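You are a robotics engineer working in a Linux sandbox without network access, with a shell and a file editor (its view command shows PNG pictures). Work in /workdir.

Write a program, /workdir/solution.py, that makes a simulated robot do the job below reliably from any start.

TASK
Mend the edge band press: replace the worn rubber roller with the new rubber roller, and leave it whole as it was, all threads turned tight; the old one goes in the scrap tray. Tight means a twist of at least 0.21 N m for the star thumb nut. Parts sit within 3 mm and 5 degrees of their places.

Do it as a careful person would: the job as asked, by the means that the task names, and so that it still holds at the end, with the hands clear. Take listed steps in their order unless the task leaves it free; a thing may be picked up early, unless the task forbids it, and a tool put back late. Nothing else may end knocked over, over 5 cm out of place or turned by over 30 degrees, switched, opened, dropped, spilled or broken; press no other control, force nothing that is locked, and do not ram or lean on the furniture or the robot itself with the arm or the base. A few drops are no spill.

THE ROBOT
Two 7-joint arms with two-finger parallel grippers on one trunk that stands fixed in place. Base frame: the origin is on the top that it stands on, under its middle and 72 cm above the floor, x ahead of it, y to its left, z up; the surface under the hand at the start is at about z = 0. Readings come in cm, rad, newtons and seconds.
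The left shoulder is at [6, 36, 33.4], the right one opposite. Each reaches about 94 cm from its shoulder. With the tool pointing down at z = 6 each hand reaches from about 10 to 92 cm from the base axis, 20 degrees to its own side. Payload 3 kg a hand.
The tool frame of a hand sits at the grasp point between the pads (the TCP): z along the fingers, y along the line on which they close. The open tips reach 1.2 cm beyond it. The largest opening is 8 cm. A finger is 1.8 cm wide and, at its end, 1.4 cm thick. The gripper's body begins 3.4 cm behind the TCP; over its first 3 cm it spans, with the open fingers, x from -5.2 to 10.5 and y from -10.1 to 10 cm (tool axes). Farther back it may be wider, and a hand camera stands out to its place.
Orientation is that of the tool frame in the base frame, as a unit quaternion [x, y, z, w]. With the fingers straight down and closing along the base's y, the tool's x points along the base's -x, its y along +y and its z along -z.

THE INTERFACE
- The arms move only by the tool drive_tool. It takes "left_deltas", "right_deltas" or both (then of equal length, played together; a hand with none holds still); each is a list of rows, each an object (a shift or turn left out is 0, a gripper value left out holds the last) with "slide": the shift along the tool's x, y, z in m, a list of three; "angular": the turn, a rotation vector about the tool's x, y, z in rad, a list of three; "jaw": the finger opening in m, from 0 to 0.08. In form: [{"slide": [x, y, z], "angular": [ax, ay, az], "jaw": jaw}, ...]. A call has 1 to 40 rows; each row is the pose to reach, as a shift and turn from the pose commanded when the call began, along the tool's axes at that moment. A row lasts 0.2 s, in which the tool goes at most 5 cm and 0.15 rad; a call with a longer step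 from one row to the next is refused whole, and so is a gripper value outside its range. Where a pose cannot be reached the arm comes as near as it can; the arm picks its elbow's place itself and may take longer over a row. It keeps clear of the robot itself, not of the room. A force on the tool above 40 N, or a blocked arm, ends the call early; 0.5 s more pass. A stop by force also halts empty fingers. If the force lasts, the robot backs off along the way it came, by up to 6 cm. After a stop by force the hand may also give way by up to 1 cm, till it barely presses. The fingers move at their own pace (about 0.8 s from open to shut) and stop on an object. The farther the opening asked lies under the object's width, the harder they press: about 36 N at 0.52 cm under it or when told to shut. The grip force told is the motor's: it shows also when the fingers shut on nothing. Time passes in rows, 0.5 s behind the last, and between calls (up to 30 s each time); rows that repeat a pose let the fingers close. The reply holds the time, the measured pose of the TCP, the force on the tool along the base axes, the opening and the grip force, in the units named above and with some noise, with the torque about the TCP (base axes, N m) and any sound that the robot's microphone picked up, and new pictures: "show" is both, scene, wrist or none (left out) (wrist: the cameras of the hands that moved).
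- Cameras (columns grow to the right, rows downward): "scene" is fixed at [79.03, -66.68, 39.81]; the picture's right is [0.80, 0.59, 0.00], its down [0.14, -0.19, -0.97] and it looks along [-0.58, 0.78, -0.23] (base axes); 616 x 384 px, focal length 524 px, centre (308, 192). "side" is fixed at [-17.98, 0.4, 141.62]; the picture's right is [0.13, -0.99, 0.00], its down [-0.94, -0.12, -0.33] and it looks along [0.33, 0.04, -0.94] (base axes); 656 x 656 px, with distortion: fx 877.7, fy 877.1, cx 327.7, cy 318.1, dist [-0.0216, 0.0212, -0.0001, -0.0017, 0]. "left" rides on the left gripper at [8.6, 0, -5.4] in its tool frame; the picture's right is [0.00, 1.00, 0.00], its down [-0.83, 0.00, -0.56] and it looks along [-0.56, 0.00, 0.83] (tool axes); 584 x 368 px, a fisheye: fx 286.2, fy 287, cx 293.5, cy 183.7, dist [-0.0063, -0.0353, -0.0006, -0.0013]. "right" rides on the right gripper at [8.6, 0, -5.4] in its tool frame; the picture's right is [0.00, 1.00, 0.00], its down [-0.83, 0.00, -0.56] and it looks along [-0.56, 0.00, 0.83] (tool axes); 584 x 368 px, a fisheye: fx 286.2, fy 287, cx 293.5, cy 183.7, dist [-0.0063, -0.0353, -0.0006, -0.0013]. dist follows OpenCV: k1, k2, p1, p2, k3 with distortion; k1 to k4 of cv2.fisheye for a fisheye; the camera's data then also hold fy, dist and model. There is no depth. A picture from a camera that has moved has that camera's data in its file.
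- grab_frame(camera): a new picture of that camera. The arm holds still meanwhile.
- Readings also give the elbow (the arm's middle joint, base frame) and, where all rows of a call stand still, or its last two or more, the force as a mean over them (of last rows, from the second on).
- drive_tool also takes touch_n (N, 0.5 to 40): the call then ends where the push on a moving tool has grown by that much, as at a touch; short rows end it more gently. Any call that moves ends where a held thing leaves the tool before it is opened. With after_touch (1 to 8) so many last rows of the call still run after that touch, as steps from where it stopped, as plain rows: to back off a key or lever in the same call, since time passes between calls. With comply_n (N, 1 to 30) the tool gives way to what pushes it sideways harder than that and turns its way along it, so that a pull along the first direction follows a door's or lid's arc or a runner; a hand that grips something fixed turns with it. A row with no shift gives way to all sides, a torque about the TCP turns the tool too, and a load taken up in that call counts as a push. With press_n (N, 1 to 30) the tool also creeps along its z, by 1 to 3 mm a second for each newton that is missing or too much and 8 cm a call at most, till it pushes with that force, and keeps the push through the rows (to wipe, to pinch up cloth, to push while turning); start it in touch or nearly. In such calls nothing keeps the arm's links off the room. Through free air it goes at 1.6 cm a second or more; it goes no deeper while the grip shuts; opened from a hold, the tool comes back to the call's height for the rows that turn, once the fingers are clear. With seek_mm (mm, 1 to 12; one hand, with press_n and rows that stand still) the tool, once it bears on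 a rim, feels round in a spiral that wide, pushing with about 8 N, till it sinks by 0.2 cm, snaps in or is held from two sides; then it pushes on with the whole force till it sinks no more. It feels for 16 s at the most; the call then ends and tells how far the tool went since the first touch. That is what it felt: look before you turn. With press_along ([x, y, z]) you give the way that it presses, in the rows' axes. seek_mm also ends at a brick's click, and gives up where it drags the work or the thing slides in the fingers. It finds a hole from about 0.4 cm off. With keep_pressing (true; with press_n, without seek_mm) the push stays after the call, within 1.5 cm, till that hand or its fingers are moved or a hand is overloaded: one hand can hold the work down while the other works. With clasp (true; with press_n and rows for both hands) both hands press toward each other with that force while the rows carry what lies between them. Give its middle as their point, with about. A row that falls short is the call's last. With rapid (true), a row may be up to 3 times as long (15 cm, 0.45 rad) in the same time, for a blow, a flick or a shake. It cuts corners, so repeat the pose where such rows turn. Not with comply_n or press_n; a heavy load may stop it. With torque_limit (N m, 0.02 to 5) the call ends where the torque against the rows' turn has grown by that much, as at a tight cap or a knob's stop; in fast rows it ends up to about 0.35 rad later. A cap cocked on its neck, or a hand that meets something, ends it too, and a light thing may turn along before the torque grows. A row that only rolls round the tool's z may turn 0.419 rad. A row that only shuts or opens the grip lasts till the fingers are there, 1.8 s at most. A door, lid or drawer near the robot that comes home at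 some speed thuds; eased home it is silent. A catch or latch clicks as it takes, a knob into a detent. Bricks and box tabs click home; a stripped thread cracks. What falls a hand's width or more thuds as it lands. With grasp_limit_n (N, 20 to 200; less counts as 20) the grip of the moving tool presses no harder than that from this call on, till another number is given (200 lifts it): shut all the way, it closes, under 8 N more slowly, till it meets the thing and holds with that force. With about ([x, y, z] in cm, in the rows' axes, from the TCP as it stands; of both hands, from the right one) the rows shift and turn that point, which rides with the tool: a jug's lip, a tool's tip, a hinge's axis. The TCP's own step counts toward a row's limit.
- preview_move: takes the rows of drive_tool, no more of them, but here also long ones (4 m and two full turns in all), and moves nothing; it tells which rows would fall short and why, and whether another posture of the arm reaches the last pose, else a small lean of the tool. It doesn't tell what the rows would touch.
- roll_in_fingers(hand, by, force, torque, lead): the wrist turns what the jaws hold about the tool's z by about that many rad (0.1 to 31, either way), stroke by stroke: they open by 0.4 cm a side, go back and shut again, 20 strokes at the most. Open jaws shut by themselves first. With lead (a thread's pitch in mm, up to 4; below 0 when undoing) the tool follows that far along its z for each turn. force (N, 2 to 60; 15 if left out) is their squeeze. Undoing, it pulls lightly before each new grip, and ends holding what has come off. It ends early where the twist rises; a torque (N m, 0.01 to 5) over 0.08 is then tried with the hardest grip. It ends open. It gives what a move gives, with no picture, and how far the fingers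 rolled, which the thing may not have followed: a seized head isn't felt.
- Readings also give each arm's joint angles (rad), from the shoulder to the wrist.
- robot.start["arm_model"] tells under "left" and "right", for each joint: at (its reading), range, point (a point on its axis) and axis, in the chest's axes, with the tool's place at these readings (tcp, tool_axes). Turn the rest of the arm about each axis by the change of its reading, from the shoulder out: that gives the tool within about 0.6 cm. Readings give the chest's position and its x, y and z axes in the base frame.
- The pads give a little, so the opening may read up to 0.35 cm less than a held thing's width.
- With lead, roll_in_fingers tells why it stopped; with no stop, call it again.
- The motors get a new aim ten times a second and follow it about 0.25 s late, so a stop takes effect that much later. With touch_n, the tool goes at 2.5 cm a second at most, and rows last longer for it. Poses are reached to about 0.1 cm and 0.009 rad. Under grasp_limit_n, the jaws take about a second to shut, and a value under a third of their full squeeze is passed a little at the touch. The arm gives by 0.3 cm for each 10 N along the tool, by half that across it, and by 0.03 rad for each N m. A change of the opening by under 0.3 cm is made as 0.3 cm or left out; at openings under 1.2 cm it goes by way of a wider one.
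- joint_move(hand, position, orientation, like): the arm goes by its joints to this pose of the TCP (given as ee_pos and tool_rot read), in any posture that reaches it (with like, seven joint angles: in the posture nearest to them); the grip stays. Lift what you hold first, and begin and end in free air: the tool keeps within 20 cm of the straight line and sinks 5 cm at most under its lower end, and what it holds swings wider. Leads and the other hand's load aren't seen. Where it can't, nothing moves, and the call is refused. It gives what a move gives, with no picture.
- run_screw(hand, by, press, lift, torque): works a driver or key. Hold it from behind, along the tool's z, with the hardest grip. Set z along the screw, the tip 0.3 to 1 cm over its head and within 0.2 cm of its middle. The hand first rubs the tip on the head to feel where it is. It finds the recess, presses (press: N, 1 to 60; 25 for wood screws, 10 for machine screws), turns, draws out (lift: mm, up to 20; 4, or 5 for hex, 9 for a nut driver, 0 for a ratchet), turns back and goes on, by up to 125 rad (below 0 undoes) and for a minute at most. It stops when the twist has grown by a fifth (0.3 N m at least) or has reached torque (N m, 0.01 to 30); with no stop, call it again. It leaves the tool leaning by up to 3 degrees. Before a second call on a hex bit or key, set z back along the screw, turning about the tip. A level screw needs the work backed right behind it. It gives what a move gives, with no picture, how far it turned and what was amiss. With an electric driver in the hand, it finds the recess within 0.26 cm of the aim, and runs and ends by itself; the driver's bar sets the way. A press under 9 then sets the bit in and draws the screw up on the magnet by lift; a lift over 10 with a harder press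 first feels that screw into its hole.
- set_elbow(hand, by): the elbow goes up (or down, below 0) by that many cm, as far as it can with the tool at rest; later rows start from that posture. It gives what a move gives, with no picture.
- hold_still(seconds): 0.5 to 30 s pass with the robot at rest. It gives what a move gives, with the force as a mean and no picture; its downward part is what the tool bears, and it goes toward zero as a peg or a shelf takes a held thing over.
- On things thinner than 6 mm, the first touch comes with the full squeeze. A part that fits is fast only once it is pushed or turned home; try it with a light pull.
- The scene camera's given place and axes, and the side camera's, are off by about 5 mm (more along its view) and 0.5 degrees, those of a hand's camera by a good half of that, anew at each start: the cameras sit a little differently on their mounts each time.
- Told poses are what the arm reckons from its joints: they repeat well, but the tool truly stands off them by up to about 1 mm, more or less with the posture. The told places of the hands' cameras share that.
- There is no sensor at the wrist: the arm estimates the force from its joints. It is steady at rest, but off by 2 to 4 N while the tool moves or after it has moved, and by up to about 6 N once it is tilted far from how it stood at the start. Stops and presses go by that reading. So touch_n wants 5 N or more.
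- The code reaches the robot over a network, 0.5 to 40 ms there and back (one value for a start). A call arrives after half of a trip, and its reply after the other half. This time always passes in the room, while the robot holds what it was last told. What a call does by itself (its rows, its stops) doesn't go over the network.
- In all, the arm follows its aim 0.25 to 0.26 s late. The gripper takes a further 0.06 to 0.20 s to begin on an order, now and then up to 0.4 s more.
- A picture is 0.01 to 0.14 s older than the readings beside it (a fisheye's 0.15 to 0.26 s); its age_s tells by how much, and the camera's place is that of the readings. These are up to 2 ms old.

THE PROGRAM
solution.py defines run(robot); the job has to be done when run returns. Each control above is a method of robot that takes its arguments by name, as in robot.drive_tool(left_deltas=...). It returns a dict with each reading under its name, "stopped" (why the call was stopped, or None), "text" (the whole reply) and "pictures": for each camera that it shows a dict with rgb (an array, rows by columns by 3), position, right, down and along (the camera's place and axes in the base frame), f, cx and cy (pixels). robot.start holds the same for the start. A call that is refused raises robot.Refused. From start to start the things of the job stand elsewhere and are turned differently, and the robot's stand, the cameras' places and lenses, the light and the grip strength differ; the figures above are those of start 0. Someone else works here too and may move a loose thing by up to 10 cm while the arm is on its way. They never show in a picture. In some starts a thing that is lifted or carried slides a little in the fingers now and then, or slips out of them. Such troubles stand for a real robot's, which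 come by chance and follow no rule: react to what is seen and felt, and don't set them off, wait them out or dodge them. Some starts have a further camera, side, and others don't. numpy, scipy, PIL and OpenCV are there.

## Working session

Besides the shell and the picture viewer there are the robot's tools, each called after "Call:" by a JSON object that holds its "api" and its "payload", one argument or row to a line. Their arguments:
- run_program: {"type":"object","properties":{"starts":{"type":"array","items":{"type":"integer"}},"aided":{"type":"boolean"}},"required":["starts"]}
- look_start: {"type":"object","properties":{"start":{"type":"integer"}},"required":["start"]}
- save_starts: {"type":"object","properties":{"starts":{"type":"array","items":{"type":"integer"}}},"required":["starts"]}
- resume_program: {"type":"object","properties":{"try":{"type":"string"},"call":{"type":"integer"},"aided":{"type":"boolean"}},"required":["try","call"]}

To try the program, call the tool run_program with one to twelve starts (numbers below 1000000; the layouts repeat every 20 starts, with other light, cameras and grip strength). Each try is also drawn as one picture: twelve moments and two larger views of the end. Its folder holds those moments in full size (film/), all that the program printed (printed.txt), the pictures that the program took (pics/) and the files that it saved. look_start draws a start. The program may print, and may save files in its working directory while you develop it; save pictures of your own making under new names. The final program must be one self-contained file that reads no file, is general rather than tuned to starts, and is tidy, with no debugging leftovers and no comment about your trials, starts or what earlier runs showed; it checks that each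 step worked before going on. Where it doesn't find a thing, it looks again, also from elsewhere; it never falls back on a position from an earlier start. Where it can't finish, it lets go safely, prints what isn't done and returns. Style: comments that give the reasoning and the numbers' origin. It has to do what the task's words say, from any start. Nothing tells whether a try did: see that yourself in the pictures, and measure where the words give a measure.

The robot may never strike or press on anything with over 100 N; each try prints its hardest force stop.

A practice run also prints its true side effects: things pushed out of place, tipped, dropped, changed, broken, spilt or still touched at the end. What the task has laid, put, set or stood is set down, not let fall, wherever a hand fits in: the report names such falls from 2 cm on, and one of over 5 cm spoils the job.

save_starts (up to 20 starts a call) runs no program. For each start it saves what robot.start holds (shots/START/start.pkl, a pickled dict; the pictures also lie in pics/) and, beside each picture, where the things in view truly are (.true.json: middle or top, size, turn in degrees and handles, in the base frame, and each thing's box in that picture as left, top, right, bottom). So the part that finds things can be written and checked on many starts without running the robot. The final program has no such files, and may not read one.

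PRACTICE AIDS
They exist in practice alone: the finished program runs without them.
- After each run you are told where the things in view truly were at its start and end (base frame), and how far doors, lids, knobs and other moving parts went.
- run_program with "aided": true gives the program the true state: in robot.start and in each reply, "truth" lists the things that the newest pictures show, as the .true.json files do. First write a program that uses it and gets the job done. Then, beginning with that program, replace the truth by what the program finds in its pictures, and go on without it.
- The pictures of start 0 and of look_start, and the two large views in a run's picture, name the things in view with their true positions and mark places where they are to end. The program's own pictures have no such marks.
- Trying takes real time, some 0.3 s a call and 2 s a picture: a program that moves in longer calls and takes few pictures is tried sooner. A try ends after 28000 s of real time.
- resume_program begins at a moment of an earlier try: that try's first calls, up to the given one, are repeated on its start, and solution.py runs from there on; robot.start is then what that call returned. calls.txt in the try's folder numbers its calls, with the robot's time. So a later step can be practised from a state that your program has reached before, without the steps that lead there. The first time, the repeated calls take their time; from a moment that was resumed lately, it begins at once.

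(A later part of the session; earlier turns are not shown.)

```bash
cd /workdir; cat src/d_workplace.py
```

```text
# ------------------------------------------------------ finding the things

class Workplace:
    """The arms, the things on the board, and the ways of finding out where these are."""

    def __init__(self, robot):
        self.right, self.left = Arm(robot, 'right'), Arm(robot, 'left')
        self.press = None       # the frame of the press, once it is found
        self.first_look = None  # the press and a view of it, to measure shifts against

        # The long parts are laid by in front of the press, far enough apart for the
        # fingers; the small ones to the right of them, out of their way.
        aside = (10, -18)
        holes = [circle(0.5, 0, y, 0.4) for y in (-STUD, -5, 0, 5, STUD)]
        self.nuts = [Nut('star nut', (3.2, 2.1), ('red',), (0, y, 13.55), aside, 1.7)
                     for y in (-STUD, STUD)]
        self.guard = Part('finger guard', (5.2, 23.6, 0.5), ('yellow',), (0, 0, 12.25),
                          (20, 0), 1.05, guard_stripes(), (1.8,))
        self.spacers = [Part('spacer sleeve', (2.0, 1.8), ('black',), (0, y, 11.1), aside, 1.4)
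                        for y in (-STUD, STUD)]
        self.yoke = Part('yoke', (2.8, 22.8, 0.8), ('steel', 'black'), (0, 0, 9.8),
                         (13, 0), 1.3, holes, (4.4, 2.6, 1.1))
        self.collar = Part('brass collar', (2.8, 1.2), ('yellow',), (0, 0, 8.8), aside, 1.35)
        self.worn = Part('worn roller', (4.4, 4.0), ('brown', 'black', 'yellow'), (0, 0, 6.2),
                         aside, 3.4)
        self.new = Part('new roller', (4.4, 4.0), ('orange',), (0, 0, 6.2), aside, 3.4)
        self.tray = Tray('scrap tray', (10, 12, 3.5), ('blue',))
        self.stack = [*self.nuts, self.guard, *self.spacers, self.yoke, self.collar, self.worn]
        self.things = [*self.stack, self.new, self.tray]

    # -- what is known

    def seat_of(self, part):
        return part.at(self.press.world(part.seat), self.press.rot)

    def set_press(self, press):
        self.press = press
        for part in self.things:
            if part.state == 'seated':
                part.put(self.seat_of(part), 'seated')

    def solids(self, *without):
        if self.press is None:
            return list(ROBOT)
        fixtures = [solid.at(self.press.world(solid.pos), self.press.rot @ solid.rot)
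                    for solid in press_fixtures()]
        things = [part for part in self.things if part not in without and part.state != 'unknown']
        if self.tray in without:
            # What lies in the tray goes with it.
            things = [part for part in things if not self.tray.contains(part)]
        return [*ROBOT, *fixtures, *things]

    def terrain(self, *without):
        return Terrain([piece for solid in self.solids(*without) for piece in solid.pieces()])

    # -- getting a view

    def other(self, arm):
        return self.left if arm is self.right else self.right

    def use(self, arm):
        if not self.other(arm).parked:
            self.other(arm).park(self.terrain())
        arm.unpark()
        return arm

    def arm_for(self, pos):
        """The right arm if it can work there, since only its camera is calibrated."""
        return self.left if self.left.near(pos) and not self.right.near(pos) else self.right

    def view_from(self, arm, pos, rot):
        """A picture with the hand at this pose, or None if it cannot get there."""
        if not self.use(arm).travel(pos, rot, self.terrain()):
            return None
        if pos[2] > 30:
            arm.unwind()
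        view = arm.look()
        view.yaw = heading(rot)
        # The wood's colour is the median over the board (before that is found, over the
        # bench in front of the robot, most of which the board covers).
        x, y = np.meshgrid(np.arange(-6, 25), np.arange(-35, 36))
        points = np.c_[x.ravel(), y.ravel(), np.full(x.size, BOARD)]
        if self.press is None:
            points += (24, 5, 0)
        else:
            points = self.press.world(points)
            points = points[self.terrain().height(points, 1.8) < BOARD + 0.1]
        pixels = view.project(points)
        pixels = pixels[view.inside(pixels)]
        if len(pixels) > 100 or arm.wood is None:
            arm.wood = np.median(sample(view.tint, pixels), axis=0)
        view.wood = arm.wood
        return view

    def overviews(self):
        """Views from high up with the camera nearly straight down, each from a new place."""
        for x, y in ((9, -10), (2, 0), (16, 2), (8, -24), (9, 12)):
            pos = np.array([24.0 + x, 8 + y, 36]) if self.press is None else self.press.world([x, y, 36])
            view = self.right.near(pos) and self.view_from(self.right, pos, down(0, 25))
            if view:
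                yield view

    def close_view(self, part, unlike=None):
        """A near view of the place where the part is thought to be.

        It comes from a side where nothing hides the part, for a long part broadside, and
        if unlike is a yaw, from well away from that.
        """
        arm, others, everything = self.use(self.arm_for(part.pos)), self.terrain(part), self.terrain()
        rim = part.at(part.pos + 0.3 * UP).corners()
        options = []
        for yaw in np.arange(0, 360, 15) + heading(part.rot) * (not part.round):
            rot = down(yaw)
            # 27 degrees off the vertical puts the part a little above the picture's middle.
            sight = turn('z', yaw) @ turn('y', -27) @ -UP
            for farther in (0, 4, 8, 13):
                eye = part.pos - (16 + 0.4 * part.half.max() + farther) * sight
                pos = eye - rot @ CAMERA
                hand = pos + hand_cloud(arm.opening) @ rot.T
                if arm.reaches(pos, rot) and everything.clearance(hand, 1.8) > 1.5:
                    lines = rim + np.linspace(0.03, 1, 50)[:, None, None] * (eye - rim)
                    hidden = (lines[..., 2] < others.height(lines)).any(0).mean()
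                    cost = 8 * hidden + farther / 6 + abs(arm.swing(pos, rot)) / 180
                    if unlike is not None:
                        cost += 6 * (abs(wrap(yaw - unlike)) < 70)
                    elif not part.round:
                        cost += 4 * abs(np.sin(np.radians(yaw - heading(part.rot))))
                    options.append((cost, pos, rot))
                    break
        options.sort(key=lambda option: option[0])
        return next(filter(None, (self.view_from(arm, pos, rot) for _, pos, rot in options)), None)

    # -- reading a view

    def blobs(self, part, view):
        """The patches of the part's colours that no other thing accounts for, of a fitting size."""
        rings = []
        for solid in self.solids(part):
            if set(solid.colours) & set(part.colours):
                rings.append(solid.shown().outline(view.eye))
            elif solid is self.guard and 'black' in part.colours:
                rings += [solid.world(mark) for mark in solid.marks]
        alike = cv2.dilate(view.cover(rings).astype(np.uint8), np.ones((7, 7))) > 0
        pixels = view.pixels()
        ground = view.on_plane(pixels, BOARD)
        if self.press is None:
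            beyond = np.hypot(ground[..., 0] - 25, ground[..., 1] / 2) > 24
        else:
            # The leaflets show the parts too, and the bench is as grey as steel.
            x, y, _ = np.moveaxis(self.press.local(ground), -1, 0)
            back, side = (-8, 42) if 'steel' in part.colours else (-20, 48)
            beyond = (x > 26) | (x < back) | (np.abs(y) > side)
        unseen = beyond | ~view.inside(pixels)
        blind = alike | unseen | view.coloured(part.HIDDEN_BY)
        mask = (view.coloured(part.colours) & ~unseen).astype(np.uint8)
        count, labels = cv2.connectedComponents(cv2.morphologyEx(mask, cv2.MORPH_OPEN, np.ones((3, 3))))
        labels[blind] = 0
        found = []
        for label in np.nonzero(np.bincount(labels.ravel(), minlength=count)[1:] > 40)[0] + 1:
            blob = Blob(view, labels == label, blind)
            drawn = view.cover([rough_pose(part, blob, BOARD + part.half[2]).shown().outline(view.eye)])
            if 0.2 < len(blob.points) / max(drawn.sum(), 1) < 3.5:
                found.append(blob)
        return found

    def nearest_blob(self, part, view):
        if view is None:
            return None
        expected = view.project(part.pos)
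        return min(self.blobs(part, view), key=lambda blob: length(blob.middle - expected), default=None)

    def resting_poses(self, part, blob, terrain, upright=False):
        """The part fitted to a blob in each way that it may rest on what lies behind that."""
        ray = blob.view.eye + np.outer(np.arange(5, 90, 0.1), blob.view.rays(blob.middle))
        poses = []
        for rot, height in part.rests(heading(rough_pose(part, blob, BOARD).rot)):
            if rot[2, 2] > 0.9 or not upright:
                support = terrain.height(ray[np.argmax(ray[:, 2] - height <= terrain.height(ray))])
                pose = part.at(rough_pose(part, blob, support + height).pos, rot)
                poses.append(fit_outline(pose, [blob], 3))
        return poses

    def best_pose(self, part, blobs, terrain):
        """The pose that best explains two blobs seen from different sides, and its overlap."""
        # The left camera is not calibrated, so its two views may disagree by a cm or more.
        agree = 0.5 if self.arm_for(part.pos) is self.right else 1.6
        options = []
        for pose in self.resting_poses(part, blobs[0], terrain):
            other = fit_outline(pose, blobs[1:], 2)
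            if length(other.pos - pose.pos) < agree and not pose.belied([blobs[0].view]):
                # A part mostly rests flat, so that wins over a free fit that is no better.
                score = (blobs[0].overlap(pose) + blobs[1].overlap(other)) / 2 + 0.07
                options.append((score, pose.at((pose.pos + other.pos) / 2), 'level'))
        if part.seat is not None:
            middle = crossing(blobs)[0]
            starts = [rough_pose(part, blobs[0], middle[2]).at(middle), self.seat_of(part)]
            if part.round:
                starts += [part.at(middle, turn('z', yaw) @ turn('y', lean))
                           for yaw in range(0, 360, 60) for lean in (50, 90)]
            for start in starts:
                pose = fit_outline(start, blobs, 6)
                if pose.belied([blob.view for blob in blobs]):
                    pose = pose.flipped()
                options.append((np.mean([blob.overlap(pose) for blob in blobs]), pose, 'askew'))
        return max(options, key=lambda option: option[0], default=(0, part, 'askew'))

    def examine(self, part):
        """Look closely where the part is thought to be.  True if it is there; its pose is then set."""
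        terrain = self.terrain(part)
        blob = self.nearest_blob(part, self.close_view(part))
        if blob is None:
            return False
        pose = max(self.resting_poses(part, blob, terrain, upright=True), key=blob.overlap)
        state = 'level'
        # One view will do for a part that stands as the hand left it, or as it was last seen.
        if part.state != 'level' or blob.overlap(pose) < 0.82 or length(pose.pos - part.pos) > 1.2:
            if length(blob.middle - blob.view.project(part.pos)) > 45:
                part.put(pose, 'askew')
                blob = self.nearest_blob(part, self.close_view(part))
            other = blob and self.close_view(part, unlike=blob.view.yaw)
            pairs = [[blob, second] for second in self.blobs(part, other)] if other else []
            if not pairs:
                return False
            score, pose, state = self.best_pose(part, min(pairs, key=lambda p: crossing(p)[1]), terrain)
            if score < 0.6:
                return False
        # Of two like ends the higher counts as the top.  If the part lies, it is the end that
        # did before, or else the one away from the press, as after toppling off the board.
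        top = 10 * UP + (2 * part.rot[:, 2] + (pose.pos - self.press.pos) / 50) * (1, 1, 0)
        if part.EITHER_WAY_UP and pose.rot[:, 2] @ top < 0:
            pose = pose.flipped()
        # The stripes cover a fifth of the guard's top; its underside is plain.
        part.overturned = part is self.guard and blob.dark_share() < 0.1
        if pose.lean() > 12 or part.overturned:
            state = 'askew'
        if state == 'level' and part.marks:
            pose = fit_marks(pose, blob.view)
        if part.seat is not None and pose.lean() < 8 and not part.overturned:
            off = pose.pos - self.seat_of(part).pos
            if length(off[:2]) < 0.6 and abs(off[2]) < 1.0:
                pose, state = self.seat_of(part), 'seated'
        part.put(pose, state)
        part.seen_from = blob.view.yaw
        return True

    def glimpses(self, part, view):
        """Likely poses of a part in an overview, the best fitting first."""
        terrain = self.terrain(part)
        options = [(blob.overlap(pose), pose) for blob in self.blobs(part, view)
                   for pose in [max(self.resting_poses(part, blob, terrain, True), key=blob.overlap)]]
        return [pose for score, pose in sorted(options, key=lambda option: -option[0]) if score > 0.3]

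    def feel_yoke(self):
        """Find the yoke if it is on its pegs, where it looks like the steel round it.

        Seen end on, it then hides the coloured roller and base along its middle.  The shut
        fingers feel how high its ends are, and so press it home if it only hangs.
        """
        arm, seat = self.right, self.seat_of(self.yoke)
        if self.view_of_press(90).shows(Solid((1.6, 16, 0.1), seat.pos, seat.rot, seat.colours)) < 0.9:
            return False
        arm.set_jaws(0)
        self.yoke.put(seat.at(seat.pos + 4.4 * UP), 'askew')  # the highest that it can be
        heights = {}
        for y in (-7.4, 7.4, -7.4):  # midway between a pin and a stud
            pos = seat.world([0, y, seat.half[2] + FINGERTIP])
            if not arm.travel(pos, seat.rot @ down(90), self.terrain()):
                raise Mishap('the right hand cannot get at the yoke')
            arm.land(pos[2])
            heights[y] = arm.pos[2] - pos[2]
            arm.follow([(pos + 6 * UP, arm.rot)], 1.5)
        if max(heights.values()) < 0.25:
            self.yoke.put(seat, 'seated')
        else:
            tilt = turn('x', np.degrees(np.arctan2(heights[7.4] - heights[-7.4], 14.8)))
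            self.yoke.put(seat.at(seat.pos + np.mean([*heights.values()]) * UP, seat.rot @ tilt), 'askew')
        return True

    def locate(self, part):
        """Find a loose thing: first where it should be, then all over the board."""
        if part is self.yoke and length(self.press.local(part.pos)[:2]) < 4 and self.feel_yoke():
            return
        if part.state != 'unknown' and self.examine(part):
            return
        part.state = 'unknown'
        for view in self.overviews():
            for pose in self.glimpses(part, view)[:3]:
                part.put(pose, 'askew')
                if self.examine(part):
                    return
                part.state = 'unknown'
        raise Stuck(f'the {part.name} is not to be found')

    def take_stock(self, also=()):
        """Check in an overview that the loose things, and also these, are where they should be."""
        view = next(self.overviews(), None)
        if view is None:
            raise Mishap('the right hand finds no way to a view of the board')
        for part in self.things:
            if (part.state in ('level', 'askew') or part in also) and view.shows(part) < 0.4:
                self.locate(part)

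    # -- the press

    def find_press(self):
        """Find the press by its yellow guard, and calibrate the right camera on the stripes."""
        for overview in self.overviews():
            # Seen against the board, the raised guard looks larger than it is.
            poses = [(blob, fit_outline(rough_pose(self.guard, blob, self.guard.seat[2]), [blob], 3))
                     for blob in self.blobs(self.guard, overview)]
            poses = [pose for blob, pose in poses if blob.overlap(pose) > 0.7]
            if not poses:
                continue
            guard = poses[0]
            for part in self.stack:
                part.state = 'seated'
            self.set_press(Solid((0, 0), np.r_[guard.pos[:2], 0], guard.rot))
            # Turns of the hand show the mount's shift, moves along the guard its twist,
            # and different heights its lean.
            views = [self.view_from(self.right, self.press.world(pos), self.press.rot @ down(yaw))
                     for pos, yaw in (((3, -7, 25), 0), ((1, 5, 19), 0), ((0, 0, 18.5), 90),
                                      ((0, 5, 19), 180), ((-1, -6, 21), 180))]
            views = list(filter(None, views))
            if len(views) < 4:
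                continue
            mount, guard, miss = calibrate(guard, views)
            if miss < 0.6:
                self.right.mount = mount
                overview.correct(mount)
                self.set_press(Solid((0, 0), np.r_[guard.pos[:2], 0], guard.rot))
                self.first_look = (self.press, self.view_of_press())
                return overview
        raise Stuck('the press is not to be found')

    def view_of_press(self, yaw=0):
        view = self.view_from(self.right, self.press.world([0, 0, 19]), self.press.rot @ down(yaw))
        if view is None:
            raise Mishap('the right hand finds no way to a view of the press')
        return view

    def check_press(self):
        """The press is not fixed to the board, and the work on it may have shifted it."""
        self.set_press(follow_press(self.press, self.view_of_press(), *self.first_look))

    def survey(self):
        """Find the press, the tray and the new roller."""
        overview = self.find_press()
        for part in (self.tray, self.new):
            poses = self.glimpses(part, overview)
            if poses:
                part.put(poses[0], 'askew')
        for part in (self.tray, self.new):
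            if part.state == 'unknown':
                self.locate(part)
```

```bash
cd /workdir; head -c 29000 src/e_job.py
```

```text
# ----------------------------------------------------------------- the job

PITCH = 0.125     # of the studs' thread
ENGAGED = 0.76    # length of thread in a tight nut, which makes 6.1 turns
STROKE = 4.7      # rad; as much as the wrist can turn in one go
# The job asks for 0.21 N m.  The torque reading is off by up to 0.1 N m, and the fingers
# slip on the star at about 0.5 N m.
TIGHT = 0.33
TRIES = 10


class Job(Workplace):

    def __init__(self, robot):
        super().__init__(robot)
        self.tried = []  # the grasps that were tried in this step

    # -- taking a part and putting it down

    def fits(self, arm, width, pos, rot, terrain, room, rough=False):
        """Whether the open hand has room at a pose: (cost, height to add, opening), or None.

        It may go up to room higher.  A wide opening and a wide berth are preferred, and a
        wider opening still for a part whose place is known only roughly.
        """
        if not arm.reaches(pos, rot):
            return None
        choices = [(3.0, 1.2)] * rough + [(1.5, 1.2), (1.4, 0.8), (1.2, 0.4), (0.8, 0.2)]
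        for rank, (extra, margin) in enumerate(choices):
            opening = min(width + extra, 8.0)
            lack = max(0, 0.06 - terrain.clearance(pos + hand_cloud(opening) @ rot.T, margin))
            if lack <= room:
                return rank + 2 * lack, lack, opening
        return None

    def grasps(self, arm, part, terrain=None):
        """The poses at which an arm can take a part, the best first: (position, turn, opening)."""
        terrain, options = terrain or self.terrain(part), []
        rough = arm is self.left or part.state == 'askew'
        for cost, pos, rot, room in part.holds():
            fit = self.fits(arm, part.span(rot), pos, rot, terrain, room, rough)
            if fit:
                cost += fit[0] + abs(arm.swing(pos, rot)) / 360
                # What did not work before is likely to fail in the same way again.
                cost += sum(2 for place, turned in self.tried
                            if length(place - pos) < 1.5 and length(spin_between(turned, rot)) < 0.5)
                if part.state == 'level' and part.seen_from is not None:
                    # A look tells less well how far off a part is than how far aside, so
                    # let the fingers, which centre it, close along the line of sight.
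                    cost += abs(np.cos(np.radians(heading(rot) - part.seen_from)))
                options.append((cost, pos + fit[1] * UP, rot, fit[2]))
        return [option[1:] for option in sorted(options, key=lambda option: option[0])]

    def approach(self, arm, part, grasps):
        """Bring the open fingers down round a part, by the first grasp that the arm can follow."""
        terrain = self.terrain()
        self.use(arm)
        for pos, rot, opening in grasps[:8]:
            if opening != arm.opening:
                arm.set_jaws(opening)
            self.tried.append((pos, rot))
            if arm.travel(pos, rot, terrain):
                break
        else:
            raise Mishap(f'the {arm.side} hand cannot get at the {part.name}')
        stopped = arm.feel(pos + 0.6 * UP, rot, 0.5) and arm.feel(pos + 0.6 * UP, rot)
        if not stopped:
            arm.feel(pos + 0.3 * UP, rot)
            arm.feel(pos, rot, 0.15) and arm.feel(pos, rot, 0.15)
        if arm.pos[2] > pos[2] + 0.25:
            raise Mishap(f'something is in the way of the fingers at the {part.name}')

    def grip(self, arm, part):
        """Close on a part; 0.8 under its width the fingers press with their full force."""
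        width = part.span(arm.rot)
        arm.set_jaws(max(width - 0.8, 0))
        if not arm.grips() or arm.read('finger_gap') > width + 0.5:
            part.state = 'askew'
            raise Mishap(f'the fingers did not close on the {part.name} as they should')

    def hold(self, arm, part, pose):
        """Note that the part, at this pose, is now in the hand; the fingers have centred it."""
        offset = (pose.pos - arm.pos) @ arm.rot * (1, 0, 1)
        rot = arm.rot.T @ pose.rot
        if not part.round:
            # They have also squared it up.
            side = np.sign(rot[1, 0]) * np.array([0.0, 1.0, 0.0])
            up = rot[:, 2] * (1, 0, 1) / length(rot[::2, 2])
            rot = np.c_[side, np.cross(up, side), up]
        arm.load, arm.part = part.at(offset, rot), part
        arm.load.width = pose.span(arm.rot)
        part.state = 'unknown'

    def lift_clear(self, arm, spare=0.0):
        """Raise the held part straight up off its pegs or from between its neighbours."""
        rise = -self.terrain().clearance(arm.carried().cloud(), 0.4)
        height, rot = arm.pos[2] + max(rise, 0) + 0.6 + spare, arm.rot
        # A bore that rubs on its pin takes a firmer pull than a touch.
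        if not arm.feel_to(height, step=0.45) or not arm.feel_to(height, step=0.2, force=2 * arm.TOUCH):
            return
        # A tilted long part wedges on its pegs, the more so the harder it is pulled.  It comes
        # free when its low end is raised; which end that is, trying shows.
        for tilt in () if arm.load.round else (6, -6, 9, -9):
            arm.feel(arm.pos - 0.1 * UP)
            arm.feel(arm.pos + 0.8 * UP, rot @ turn('y', tilt), 0.15)
            if not arm.feel_to(height):
                return
        raise Mishap(f'the {arm.part.name} sticks')

    def pick(self, arm, part):
        if part in self.nuts and part.state == 'seated':
            return self.unscrew(part)
        self.approach(arm, part, self.grasps(self.use(arm), part))
        self.grip(arm, part)
        self.hold(arm, part, part)
        return self.lift_clear(arm)

    def release(self, arm, opening, pose, state):
        """Open the fingers, note where the part is, and draw the hand up out of the way."""
        arm.part.put(pose, state)
        arm.let_go(opening)
        self.withdraw(arm)

    def withdraw(self, arm):
        hand = arm.pos + hand_cloud(arm.opening) @ arm.rot.T
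        rise = 1.5 - self.terrain().clearance(hand, 1.8)
        if rise > 0:
            arm.follow([(arm.pos + rise * UP, arm.rot)], 1.5)

    def turns_for(self, arm, choosy):
        """The turns of the hand in which it may put down what it holds, with their costs."""
        load = arm.load
        if not load.round:
            return [(0, self.press.rot @ turn('z', flip) @ load.rot.T) for flip in (0, 180)]
        tilts = load.rightings(load.rot[:, 2])
        # What the hand holds straight goes down straight.
        spread = 0 if tilts[0][1] == 0 else 1.5
        return [(cost, down(yaw, tilt)) for cost, tilt in tilts for yaw in range(0, 360, 10)
                if cost <= tilts[0][0] + spread or not choosy]

    def placings(self, arm, middle, terrain, choosy=True):
        """Poses of the hand that bring the held part's middle there, the best first.

        Each is (how tight the fit is, position, turn, opening).
        """
        options = []
        for cost, rot in self.turns_for(arm, choosy):
            pos = middle - rot @ arm.load.pos
            if arm.load.round and abs(arm.carried(pos, rot).rot[2, 2]) < 0.99:
                pos[2] -= terrain.clearance(arm.carried(pos, rot).cloud())
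            # Where the fingertips reach lower than the part, it slides the last 3 mm itself.
            fit = self.fits(arm, arm.load.width, pos, rot, terrain, 0.4)
            if fit:
                cost += fit[0] + abs(arm.swing(pos, rot)) / 360
                options.append((cost, fit[0], pos + fit[1] * UP, rot, fit[2]))
        return [option[1:] for option in sorted(options, key=lambda option: option[0])]

    def set_down(self, arm, pos, rot, opening, terrain, spare=0.0):
        """Carry the part to a pose, lower it till it rests, and let go.  False if there is no way."""
        if not arm.travel(pos, rot, terrain, spare):
            return False
        if arm.pos[2] > pos[2] + spare + 1.5:
            arm.follow([(pos + (spare + 1.2) * UP, rot)], 1.2)
        arm.land(pos[2])
        # A part that has slid in the fingers touches earlier, but not by more than this.
        if arm.pos[2] > pos[2] + 1.0:
            raise Mishap(f'something lies where the {arm.part.name} was to go')
        pose = arm.carried()
        # What was askew when it was taken may have been misjudged.
        self.release(arm, opening, pose.settled(terrain), 'askew' if pose.state == 'askew' else 'level')
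        return True

    def can_retake(self, pose, terrain):
        """Whether the right hand has room to take a part there in about the best way."""
        holds = pose.holds()
        least = min(hold[0] for hold in holds)
        return any(self.fits(self.right, pose.width + 0.4, pos, rot, terrain, room)
                   for cost, pos, rot, room in holds if cost < least + 1.5)

    def free_places(self, arm, terrain, choosy):
        """Placings on bare pieces of board, the nearest to the part's own spot first."""
        part = arm.part
        x, y = np.meshgrid(np.arange(7, 24.0), np.arange(-38, 20.0))
        spots = np.c_[x.ravel(), y.ravel(), np.full(x.size, BOARD + part.half[2])]
        costs = np.hypot(*(spots[:, :2] - part.spot).T)
        if part.round:
            costs += 30 * (np.abs(spots[:, 1]) < 16)  # keep off the long parts' way
        for middle in self.press.world(spots[np.argsort(costs)]):
            footprint = part.at(middle, self.press.rot).cloud()
            # The tray may be out of the right hand's reach, so the worn roller must be in the left's.
            within_reach = self.right.near(middle) and (part is not self.worn or self.left.near(middle))
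            if (within_reach and terrain.height(footprint).min() > BOARD - 0.1
                    and terrain.height(footprint, 2.6 if choosy else 1.2).max() < BOARD + 0.1):
                good = ((pos, rot, opening) for fit, pos, rot, opening in self.placings(arm, middle, terrain, choosy)
                        if not choosy or fit < 2.4 and self.can_retake(arm.carried(pos, rot).settled(terrain), terrain))
                yield from itertools.islice(good, 0, 12, 3)

    def lay_by(self, arm, spare=0.0):
        """Put the held part on the board; if it can be, upright and with room round it."""
        terrain = self.terrain()
        for choosy in (True, False):
            for placing in itertools.islice(self.free_places(arm, terrain, choosy), 16):
                if self.set_down(arm, *placing, terrain, spare):
                    return
        raise Mishap(f'there is no free place for the {arm.part.name}')

    def make_ready(self, part, arm):
        """See to it that the part stands level and well measured where this arm can take it."""
        for _ in range(5):
            if part.state != 'seated':
                self.locate(part)
            grasps = self.grasps(arm, part)
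            if grasps and part.state != 'askew':
                pos, rot, _ = grasps[0]
                if abs(part.local(pos)[1]) < 0.5 and rot[2, 2] < -0.99:
                    return
            self.move_aside(part)
        raise Mishap(f'the {part.name} will not stand')

    def move_aside(self, part):
        """Take a part, however it lies, and lay it by as nearly upright as one go allows."""
        for _ in range(4):
            arm = self.arm_that_grips(part)
            if arm:
                self.pick(arm, part)
                return self.lay_by(self.hand_over(arm) if part.overturned else arm)
            self.make_room(part)
            self.locate(part)
        raise Mishap(f'there is no room to grip the {part.name}')

    def arm_that_grips(self, part, *gone):
        """An arm that has room to take the part, or would have with those things gone."""
        first, terrain = self.arm_for(part.pos), self.terrain(part, *gone)
        return next((arm for arm in (first, self.other(first)) if self.grasps(arm, part, terrain)), None)

    def make_room(self, part):
        """For a part that has fallen close to other things: move it, or one of them, away."""
        movable = [other for other in self.things if other.state in ('level', 'askew')
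                   and other not in (part, self.tray) and self.arm_that_grips(other)]
        movable.sort(key=lambda other: length(other.pos - part.pos))
        in_the_way = [other for other in movable if self.arm_that_grips(part, other)]
        if not in_the_way and self.drag_out(part):
            return
        if not movable:
            raise Mishap(f'the {part.name} lies where the hand cannot get at it')
        other = (in_the_way or movable)[0]
        self.locate(other)
        self.move_aside(other)

    def ways_out(self, arm, part, terrain):
        """The shifts, the shortest first, that slide a part past all else to where it can be gripped."""
        cloud = part.cloud()
        bears = min(terrain.clearance(cloud), 0) - 0.3
        for distance, yaw in itertools.product((3, 6, 9), (0, 180, 45, -45, 135, -135, 90, -90)):
            direction = turn('z', heading(part.rot) + yaw)[:, 0]
            goal = part.at(part.pos + distance * direction).settled(terrain)
            shift = (distance + 0.6) * direction  # a little more, to be sure of the room
            if terrain.clearance(swept(cloud, shift)) > bears and self.grasps(arm, goal, terrain):
                yield shift

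    def drag_out(self, part):
        """Slide or roll a part away under the shut fingers.  False if there is no way to.

        They grip it better than it grips the wood.  Told to go 3 mm lower than its top, the
        arm gives, and presses with about 10 N.
        """
        arm, terrain = self.use(self.arm_for(part.pos)), self.terrain(part)
        for shift, margin in itertools.product(self.ways_out(arm, part, terrain), (1.2, 0.6, 0.2)):
            # Near a long part's leading edge the fingers are farther from what it lies against.
            place = part.pos[:2] + shift[:2] / length(shift) * 0.7 * (not part.round) * part.rot[2, 2] ** 2
            top = np.r_[place, part.top(*place[:, None])]
            for tilt, yaw in itertools.product(TILTS, range(0, 360, 15)):
                rot = down(heading(part.rot) + yaw, tilt)
                pos = top - rot @ (-0.9 * np.sign(tilt), 0, FINGERTIP)  # the tips' lowest edge
                if (arm.reaches(pos, rot) and arm.reaches(pos + shift, rot)
                        and terrain.clearance(swept(pos + hand_cloud(0) @ rot.T, shift), margin) > 0.1):
                    arm.set_jaws(0)
                    if arm.travel(pos, rot, self.terrain()):
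                        if arm.land(pos[2]):
                            pos = arm.pos - 0.3 * UP
                            arm.follow([(pos, rot)], 0.5)
                            arm.feel(pos + shift, rot, 0.5, 2 * arm.TOUCH)
                            part.put(part.at(part.pos + shift), 'askew')
                        self.withdraw(arm)
                        return True
        return False

    def hand_over(self, giver):
        """Turn the held guard over by giving it to the other hand, which is returned.

        The hands meet face to face and grip 3 cm apart, as a finger is 1.8 wide.
        """
        taker, part, terrain = self.other(giver), giver.part, self.terrain()
        try:
            giver.face_other(terrain)
            taker.face_other(terrain)
            taker.set_jaws(8)
            giver.follow([((giver.facing + taker.facing) / 2, giver.rot)], 2.0)
            pose = giver.carried().flipped()
            gripped = pose.local(giver.pos)[1]
            pos = pose.world([0, gripped - np.copysign(3, gripped), part.grip - part.half[2]])
            rot = min((pose.rot @ down(yaw) for yaw in (90, -90)), key=lambda option: option[2, 0])
            taker.follow([(pos - 5 * rot[:, 2], rot)], 2.0)
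            if taker.feel(pos, rot) and taker.feel(pos, rot):
                raise Mishap('something is in the way between the hands')
            self.grip(taker, pose)
            self.hold(taker, part, pose)
            giver.let_go(8)
            part.overturned = False
        finally:
            for arm in sorted((giver, taker), key=lambda arm: bool(arm.load)):
                if not arm.load:
                    arm.set_jaws(8)
                arm.face_down()
                if not arm.load:
                    arm.park(terrain)
        return taker

    # -- the nuts

    def held_by_thread(self):
        """Pull lightly; if the nut does not come, let the pull off again."""
        arm = self.right
        start, rot = arm.pos, arm.rot
        held = arm.feel_to(start[2] + 0.9, start[2], step=0.15)
        if held:
            arm.follow([(start, rot)], 1.0)
        return held

    def unscrew(self, nut):
        arm = self.use(self.right)
        pos = nut.world([0, 0, nut.grip - nut.half[2] + ENGAGED * (nut.strokes == 0)])
        loose = nut.width + 0.8
        wrists = arm.stroke_start(-STROKE) - np.arange(4)
        self.approach(arm, nut, [(pos, down(arm.yaw_at(pos, wrist)), loose + 0.5) for wrist in wrists])
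        self.grip(arm, nut)
        advance = 0.0
        for _ in range(nut.STROKES + 6):
            if nut.strokes == 0:
                self.hold(arm, nut, nut.at(nut.pos + ENGAGED * UP))
                if not self.held_by_thread():
                    return self.lift_clear(arm)
                arm.load, nut.state = None, 'seated'
            if arm.stroke(-STROKE, (loose, advance)) or not arm.grips():
                nut.state = 'askew'
                raise Mishap('the nut could not be turned')
            nut.strokes = max(nut.strokes - 1, 0)
            advance = -PITCH * STROKE / (2 * np.pi)
        raise Mishap('the nut does not come off')

    def screw_on(self, nut):
        """Start the held nut on its stud and run it down.  False if the thread did not take."""
        arm, terrain = self.right, self.terrain()
        middle = self.seat_of(nut).pos + ENGAGED * UP
        rot = down(arm.yaw_at(middle, arm.stroke_start(STROKE)))
        pos = middle - rot @ arm.load.pos
        self.lower_onto_pegs(pos, rot, terrain, 0.25)
        # The fingers must not open before the thread holds the nut.
        for _ in range(2):
            arm.stroke(STROKE)
            if self.held_by_thread():
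                break
            self.lift_clear(arm)
            self.lower_onto_pegs(pos, rot, terrain, -0.1)
        else:
            return False
        nut.put(self.seat_of(nut), 'seated')
        arm.load, nut.strokes = None, 1
        # Quick strokes up to a turn short of the seat.
        while nut.strokes < 7:
            nut.strokes += 1
            if arm.stroke(STROKE, (nut.width + 0.8, PITCH * STROKE / (2 * np.pi)), torque_limit=0.45):
                break
        return True

    def tighten(self, nut):
        """Turn the nut in the fingers till the twist has risen to TIGHT twice running."""
        arm, turned, stops = self.right, nut.strokes * STROKE, 0
        nut.strokes = nut.STROKES
        for _ in range(7):
            stop = arm.call('roll_in_fingers', hand='right', by=8 if stops == 0 else 2, force=30,
                            lead=10 * PITCH, torque=TIGHT)
            turned += arm.reading['fingers rolled']
            stops = stops + 1 if 'twist' in stop else 0
            if stops == 2:
                break
        arm.set_jaws(nut.width + 1.5)
        self.withdraw(arm)
        if stops < 2:
            raise Mishap('the nut does not come tight')
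        # It must have run down nearly its whole thread, or something under it sits high.
        if turned / (2 * np.pi) * PITCH < ENGAGED - 0.2:
            raise Mishap('the nut came tight too early')

    # -- building up

    def lower_onto_pegs(self, pos, rot, terrain, slack):
        """Lower the held part to its seat.  False if it stays more than slack above that."""
        arm = self.right
        if not arm.travel(pos, rot, terrain):
            raise Mishap(f'the hand finds no way to the seat of the {arm.part.name}')
        for ledge in arm.load.ledges:
            arm.feel(pos + (ledge + 0.1) * UP, rot)
            arm.rock_down(pos + (ledge - 0.1) * UP, rot)
        arm.feel(np.r_[pos[:2], arm.pos[2] - 0.3], rot)
        arm.land(pos[2])
        for _ in range(4):
            if arm.pos[2] < pos[2] + slack:
                return True
            before = arm.pos[2]
            arm.seek()
            if arm.pos[2] > before - 0.15:
                break
        return arm.pos[2] < pos[2] + slack

    def slip_on(self, part):
        """Put the held part on its pegs.  False if it will not go down."""
        arm, terrain = self.right, self.terrain()
        seat = self.seat_of(part)
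        options = self.placings(arm, seat.pos, terrain)
        if not options:
            raise Mishap(f'there is no room for the hand at the seat of the {part.name}')
        _, pos, rot, opening = options[0]
        # The lowest place at which a part can catch leaves its middle 0.7 above its seat.
        if not self.lower_onto_pegs(pos, rot, terrain, 0.55):
            return False
        self.release(arm, opening, seat, 'seated')
        return True

    # -- the steps, each of which is tried again after a mishap

    def stand_new_roller(self):
        """This comes first, so that the press is not taken apart in vain."""
        self.make_ready(self.new, self.right)

    def take_off(self, part):
        self.take_stock()
        if part.state != 'seated':
            self.locate(part)
        self.move_aside(part)

    def scrap(self, part):
        self.take_stock()
        for _ in range(4):
            self.locate(self.tray)
            if part.state != 'seated':
                self.locate(part)
                if self.tray.contains(part):
                    return
            arm = self.arm_for(self.tray.pos)
            if part.state == 'askew' or not self.grasps(arm, part) or (arm is self.left and part.state == 'seated'):
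                self.move_aside(part)
                continue
            self.pick(arm, part)
            terrain = self.terrain()
            middle = np.r_[self.tray.pos[:2], terrain.height(self.tray.pos) + part.half[2]]
            options = self.placings(arm, middle, terrain)[:8]
            if not any(self.set_down(arm, *option[1:], terrain) for option in options):
                raise Mishap('the hand cannot get into the tray')
        raise Mishap('the worn roller is not in the tray')

    def put_on(self, part):
        self.take_stock()
        self.check_press()
        self.make_ready(part, self.right)
        self.pick(self.right, part)
        if not (self.screw_on(part) if part in self.nuts else self.slip_on(part)):
            raise Mishap(f'the {part.name} did not go on')
        if part in self.nuts:
            self.tighten(part)

    def inspect(self):
        """A last look at what can still be seen: the guard, the nuts and the tray."""
        outer = (self.guard, *self.nuts)
        self.scrap(self.worn)
        self.take_stock(outer)
        for part in outer:
            if part.state != 'seated':
                raise Stuck(f'the {part.name} is not in its place')

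    # -- mishaps

    def recover(self, mishap):
        """Get both hands empty and clear after a mishap."""
        for _ in range(4):
            try:
                for arm in (self.right, self.left):
                    if arm.load:
                        self.get_rid_of_load(arm)
                    elif isinstance(mishap, Slip) and mishap.arm is arm:
                        # It has fallen about straight down.
                        pose = mishap.last_seen
                        ground = self.terrain().height(pose.pos) + pose.half[2]
                        arm.part.put(pose.at(np.r_[pose.pos[:2], min(ground, pose.pos[2])]), 'askew')
                    if arm.part and arm.pos[2] < 30:
                        arm.set_jaws(max(arm.opening, arm.part.width + 1.2))
                    self.withdraw(arm)
                return
            except Mishap as further:
                print(f'While recovering: {further}.')
                mishap = further

    def get_rid_of_load(self, arm):
        """Lay the held part by; failing that, lower it where it is till it rests."""
        try:
            # A long part may have turned in the fingers, so that one end hangs low.
            droop = 0 if arm.load.round else 2.0
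            self.lift_clear(arm, droop)
            self.lay_by(arm, droop)
        except Slip:
            raise
        except Mishap:
            if arm.load:
                arm.feel_to(FINGERTIP)
                self.release(arm, arm.load.width + 1.2, arm.carried(), 'askew')

    def persist(self, step, *arguments):
        self.tried.clear()
        for _ in range(TRIES):
            try:
                return step(*arguments)
            except Mishap as mishap:
                print(f'Trying again, as {mishap}.')
                self.recover(mishap)
        raise Stuck(f'a step failed {TRIES} times')

    def steps(self):
        """What is to be done, in order: (what it achieves, the step, its part if any)."""
        above = self.stack[:-1]
        return [('things found', self.survey),
                ('new roller made ready', self.stand_new_roller),
                *((f'{part.name} taken off', self.take_off, part) for part in above),
                ('worn roller put in the scrap tray', self.scrap, self.worn),
                *((f'{part.name} put on', self.put_on, part) for part in (self.new, *above[::-1])),
                ('work inspected', self.inspect)]

    def clear_hands(self):
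        for arm in (self.right, self.left):
            try:
                if arm.load:
                    self.get_rid_of_load(arm)
                self.withdraw(arm)
                arm.park(self.terrain())
            except Mishap as mishap:
                print(f'While clearing the hands: {mishap}.')


def run(robot):
    job = Job(robot)
    to_do = job.steps()
    try:
        while to_do:
            job.persist(*to_do[0][1:])
            to_do.pop(0)
        print('The press is mended, and the worn roller is in the scrap tray.')
    except Stuck as reason:
        print(f'Stopped, as {reason}.  Not done: {", ".join(step[0] for step in to_do)}.')
    job.clear_hands()
```

```bash
cd /workdir; tail -c +29001 src/e_job.py
```

```text
(no output)
```

```bash
cd /workdir; cat dev/hook.py; echo ------; cat dev/mc.py; echo ------; cat dev/exp_drop.py; echo -----; cat dev/exp_flip.py; echo ----; cat dev/st.sh dev/lg.sh dev/ed.py
```

```text
# ===================== development hook (not part of the final program)
import pickle as _pk, time as _time, traceback as _tb, builtins as _bi
_LOG = open('log.txt', 'w')
def _log(*a): _bi.print(*a, file=_LOG, flush=True)
_said = []
def print(*a):
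    _log('SAY', *a); _said.append(' '.join(map(str, a)))
_NAMES = {'star nut': 'star thumb nut', 'yoke': 'roller yoke', 'worn roller': 'worn rubber roller', 'new roller': 'new rubber roller'}
class _Proxy:
    def __init__(s, r): s.r, s.start, s.Refused, s.n, s.truth, s.t = r, r.start, r.Refused, 0, None, 0
    def __getattr__(s, name):
        def f(**k):
            s.n += 1
            try: r = getattr(s.r, name)(**k)
            except s.r.Refused as e:
                _log(s.n, name, 'REFUSED', e); raise
            s.text = r['text']
            h = k.get('hand') or ('left' if 'left_deltas' in k else 'right')
            if name == 'grab_frame':
                s.truth = r.get('truth'); _log(s.n, 'pic', k['camera'])
            elif name == 'hold_still': pass
            elif name == 'preview_move':
                if 'short' in r['text']: _log(s.n, 'preview', r['text'].split('(', 1)[1][:110])
            else:
                s.t = r['time']; R = Rotation.from_quat(r[h + '_tool_rot']).as_matrix()
                rows = k.get(h + '_deltas', [])
                _log(s.n, 't%.0f' % s.t, name[:5], h[0], len(rows), 'T' if 'touch_n' in k else '', r[h + '_ee_pos'], 'yaw %.2f z(%.3f %.3f)' % (heading(R), R[0, 2], R[1, 2]),
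                     'F', r[h + '_force'], 'gap', r[h + '_finger_gap'], 'q', r[h + '_joint angles'][::6], 'el', [round(x) for x in r[h + '_elbow']], (r['stopped'] or '')[-150:-45].split('hand): ')[-1][:60] if name == 'drive_tool' else (r['stopped'], r.get('fingers rolled')), r.get('heard') or '')
            return r
        return f
def _true(px, part, near=None):
    c = [t for t in px.truth or [] if t['name'] == _NAMES.get(part.name, part.name) and 'centre' in t]
    return min(c, key=lambda t: length(np.array(t['centre']) - (part.pos if near is None else near)), default=None)
def _wrap(cls, name, after):
    old = getattr(cls, name)
    def new(self, *a, **k):
        r = old(self, *a, **k); after(self, r, *a); return r
    setattr(cls, name, new)
_run = run
def run(robot):
    px = _Proxy(robot); J = []
    def keep(job, view, arm, *a):
        if view is None: return _log('NOVIEW', np.round(a[0], 1), round(heading(a[1])))
        _pk.dump((px.n, arm.side, view.picture, arm.mount, view.wood, None if job.press is None else (job.press.pos, job.press.rot),
                  [(p.pos, p.rot, p.state) for p in job.things], px.truth), open('v%04d.pkl' % px.n, 'wb'))
    _wrap(Workplace, 'view_from', keep)
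    def ex(job, r, part):
        t = _true(px, part)
        _log('EXAM', part.name, r, part.state, np.round(part.pos, 2), 'lean %.0f yaw %.2f' % (part.lean(), heading(part.rot)), t and ('TRUE', t['centre'], t['tilt'], t['yaw'], 'err', np.round(part.pos - t['centre'], 2)))
    _wrap(Workplace, 'examine', ex)
    _wrap(Workplace, 'set_press', lambda job, r, p: _log('PRESS', np.round(p.pos[:2], 3), round(heading(p.rot), 3), np.round(job.right.mount[:3], 2), np.round(np.degrees(job.right.mount[3:]), 2)))
    _wrap(Workplace, 'best_pose', lambda job, r, *a: _log('BEST', round(r[0], 2), r[2]))
    old = Job.persist; oldr = Job.recover
    def recover(job, m):
        if 'short' in str(m) or 'stopped' in str(m): _log('TEXT', px.text[:900].replace('\n', ' | '))
        return oldr(job, m)
    Job.recover = recover
    def persist(job, step, *a):
        _log('STEP', px.n, 't%.0f' % px.t, step.__name__, *[p.name for p in a]); J[:] = [job]
        return old(job, step, *a)
    Job.persist = persist
    def inhand(job, tag):
        for arm in (job.right, job.left):
            if arm.load and 'truth' in robot.start:
                px.grab_frame(camera=arm.side); c = arm.carried(); t = _true(px, arm.part, c.pos)
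                if t: _log('INHAND', tag, arm.part.name, np.round((np.array(t['centre']) - c.pos) @ arm.rot, 2), 'tilt', t['tilt'])
    _wrap(Job, 'lower_onto_pegs', lambda job, r, pos, *a: _log('LOWER', job.right.part.name, r, np.round(job.right.pos - pos, 2)))
    _wrap(Workplace, 'feel_yoke', lambda job, r: _log('FEELYOKE', r, job.yoke.state, np.round(job.yoke.pos, 2), round(job.yoke.lean())))
    def before(name):
        old = getattr(Job, name)
        def new(job, *a, **k):
            if name == 'release': inhand(job, name)
            return old(job, *a, **k)
        setattr(Job, name, new)
    before('release')
    _wrap(Job, 'drag_out', lambda job, r, p: _log('DRAGGED', p.name, np.round(p.pos, 1), r))
    _wrap(Job, 'hand_over', lambda job, r, a: _log('HANDED', r.side))
    _wrap(Arm, 'seek', lambda arm, r: _log('SEEK', arm.pos))
    job_inhand[:] = [inhand]
    if '_extra' in globals(): _extra(px, J)
    try: _run(px)
    except Exception:
        _log(_tb.format_exc()); _bi.print(_tb.format_exc()[-700:])
    _bi.print(len(_said), 'messages; last:', _said[-1][:150] if _said else '')
job_inhand = []
------
"""Planner-only simulation: perfect arms and sight; drops parts at random places."""
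import sys,time; sys.path.insert(0,'/workdir/dev')
from rp import *
np.set_printoptions(precision=1,suppress=True)
A=S.Arm
A.pos=property(lambda s:s._p.copy()); A.rot=property(lambda s:s._r); A.wrist=property(lambda s:s.wrist_at(s._p,s._r))
def travel(s,pos,rot,terrain,spare=0): s._p,s._r=np.array(pos,float),rot; return True
def follow(s,poses,step): s._p,s._r=np.array(poses[-1][0],float),poses[-1][1]
def feel(s,pos,rot=None,*a,**k): s._p=np.array(pos,float); s._r=s._r if rot is None else rot; return False
def land(s,z): s._p[2]=z; return True
def jaws(s,o): s.opening=o
A.travel,A.follow,A.feel,A.land,A.set_jaws=travel,follow,feel,land,jaws
A.park=lambda s,t:None; A.unpark=lambda s:None
J=S.Job
J.grip=lambda s,a,p:None
def locate(s,p):
    if p.state!='seated': p.state='level' if p.lean()<12 else 'askew'
J.locate=locate; J.take_stock=lambda s,also=():None
def unscrew(s,n):
    a=s.right; a._p,a._r=n.world([0,0,n.grip-n.half[2]]),S.down(0); s.hold(a,n,n)
J.unscrew=unscrew
log=[]
import signal,traceback
def _al(*a): raise TimeoutError
signal.signal(signal.SIGALRM,_al)
for nm in ('lay_by','drag_out','make_room'):
    def w(old,nm=nm):
        def f(s,*a,**k): r=old(s,*a,**k); log.append(nm[0]+('' if r is not False else '!')); return r
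        return f
    setattr(J,nm,w(getattr(J,nm)))
LAY={0:((22.9,8),(15.7,-11.3),None),1:((22.9,18),(19.9,-1),None),2:((27.9,13),(19.8,-5.6),None),4:((27.9,8),(32.5,-12.5),None),6:((22.9,18),(15.1,1.4),(27.2,-7.4,51)),
     13:((27.9,23),(37.1,18.8),None),14:((27.9,13),(28.2,-3.7),None),15:((27.9,13),(36.3,-3.7),None),17:((27.9,3),(34.1,-18.3),(29.9,-21.3,6))}
def make(l):
    job=S.Job(Fake()); c,n,t=LAY[l]
    for a in (job.right,job.left): a._p,a._r=np.array([40.,0,40]),S.down(0)
    for p in job.stack: p.state='seated'
    job.set_press(S.Solid((0,0),(*c,0)))
    job.new.put(job.new.at((*n,3.8)),'level')
    t=t or (c[0]+1,c[1]-32,-90)
    if l==17: t=(28.9,-29,-90)
    job.tray.put(job.tray.at((*t[:2],3.55),S.turn('z',t[2]+90)),'level')
    return job
if __name__=='__main__':
    rng=np.random.default_rng(int(sys.argv[1])); N=int(sys.argv[2]); bad=0
    for l in LAY:
        job=make(l); t0=time.process_time(); job.stand_new_roller(); snaps=[]
        for p in job.stack[:-1]:
            job.tried.clear(); job.take_off(p); snaps.append([(q.pos,q.rot,q.state) for q in job.things])
        print('layout',l,'%.0fs'%(time.process_time()-t0),*[job.press.local(p.pos)[:2] for p in job.things[:-1] if p.state!='seated'],flush=True)
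        out=[]
        for k in range(N):
            snap=snaps[rng.choice([2,4,5,6,6,6])]
            for q,s in zip(job.things,snap): q.pos,q.rot,q.state=s
            cand=[q for q in job.things[:-1] if q.state!='seated']; p=cand[rng.integers(len(cand))]
            T=job.terrain(p)
            while True:
                xy=(rng.uniform(3,22),rng.uniform(-5,5)) if not p.round else (rng.uniform(-8,22),rng.uniform(-26,14))
                lean=0 if not p.round or p is job.collar else rng.choice([0,90,90] if p.EITHER_WAY_UP else [0,90,180])
                q=p.at(job.press.world((*xy,0)),S.turn('z',rng.uniform(0,360) if p.round else rng.normal(0,8))@S.turn('y',lean)).settled(T)
                if T.clearance(q.cloud())>-0.05 and q.pos[2]<7 and (T.height(q.pos)<2 or T.height(q.pos)>3.7): break
            p.put(q,'askew'); log.clear(); job.tried.clear(); t0=time.process_time()
            job.right.load=job.left.load=None
            signal.alarm(40)
            try: job.make_ready(p,job.right); r=''
            except TimeoutError: r='SLOW '+' '.join(f.name for f in traceback.extract_tb(sys.exc_info()[2])[1:7]); bad+=1
            except S.Mishap as m: r=str(m); bad+=1
            signal.alarm(0); dt=time.process_time()-t0
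            if r or len(log)>3 or dt>25: print('   ',p.name,job.press.local(q.pos),lean,round(S.heading(q.rot)),''.join(log),r,'%.0fs'%dt,flush=True)
    print('bad',bad,'of',N*len(LAY))
------

# practice: let the load fall at a random moment of some carries
_follow = Arm.follow
def _extra(px, J):
    global _rng
    _rng = np.random.default_rng(int(abs(px.start['right_ee_pos'][0] * 100 + px.start['left_ee_pos'][1] * 1000)) + SEED)
_count = {}
def follow(self, poses, step):
    if self.load and len(poses) > 3 and self.part.name in DROP and _count.get(id(self.part), 0) < MOST and _rng.random() < CHANCE:
        _count[id(self.part)] = _count.get(id(self.part), 0) + 1
        poses = self.thinned(poses, step, 0.13)[:38]
        k = _rng.integers(1, len(poses) + 1)
        rows = self.rows(poses[:k + 2]); rows[max(0, min(k, len(rows)) - 1)]['jaw'] = (self.load.width + 0.6) / 100
        self.call('drive_tool', **{f'{self.side}_deltas': rows + rows[-1:]})
        part, self.load = self.carried(), None
        self.opening = part.width + 0.6
        _log('DROP', part.name, np.round(part.pos, 1))
        raise Slip(self, part)
    return _follow(self, poses, step)
Arm.follow = follow
DROP, MOST, CHANCE, SEED = ('star nut', 'finger guard', 'spacer sleeve', 'yoke', 'brass collar', 'worn roller', 'new roller'), 1, 0.45, 0
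-----

# practice: turn the guard over when it is first taken off
_pick = Job.pick
_done = []
def pick(self, arm, part):
    r = _pick(self, arm, part)
    if part is self.guard and not _done:
        _done.append(1); part.overturned = True
    return r
Job.pick = pick
----
#!/bin/sh
# st.sh NNN : notable lines of a batch
for d in /workdir/runs/$1_start*; do echo "== $(basename $d) $(grep -c . $d/log.txt) lines, $(grep -o ' t[0-9]* ' $d/log.txt | tail -1)"; grep -E "^(SAY|DROP|DRAGGED|HANDED|FEELYOKE|Traceback)" $d/log.txt | grep -v "slipped out.*XX" | cut -c1-${2:-110} | sed 's/SAY Trying again, as /  ~/' | uniq -c | sed 's/^ *1 //'; done
#!/bin/sh
# lg.sh run from to : shortened log lines
sed -n "$2,$3p" /workdir/runs/$1/log.txt | grep -v "pic right\|pic left" | sed -E 's/ el \[[-0-9, ]*\]//; s/the force on the tool changed by as much.*/TOUCH/; s/array//; s/ drive / /; s/\(None, None\)//; s/, /,/g; s/ z\(-?0.00[0-9] -?0.00[0-9]\)//; s/ +/ /g' | cut -c1-${4:-150}
def sub(f,a,b):
    s=open(f).read(); assert s.count(a)==1,(f,a,s.count(a)); open(f,'w').write(s.replace(a,b))
def cut(f,a,b,new):
    s=open(f).read(); assert s.count(a)==1,(f,a,s.count(a)); i=s.index(a); j=s.index(b,i) if b else len(s); open(f,'w').write(s[:i]+new+s[j:])
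G,V,A,W,J,H=['/workdir/'+x for x in ('src/a_geometry.py','src/b_vision.py','src/c_arm.py','src/d_workplace.py','src/e_job.py','dev/hook.py')]
```

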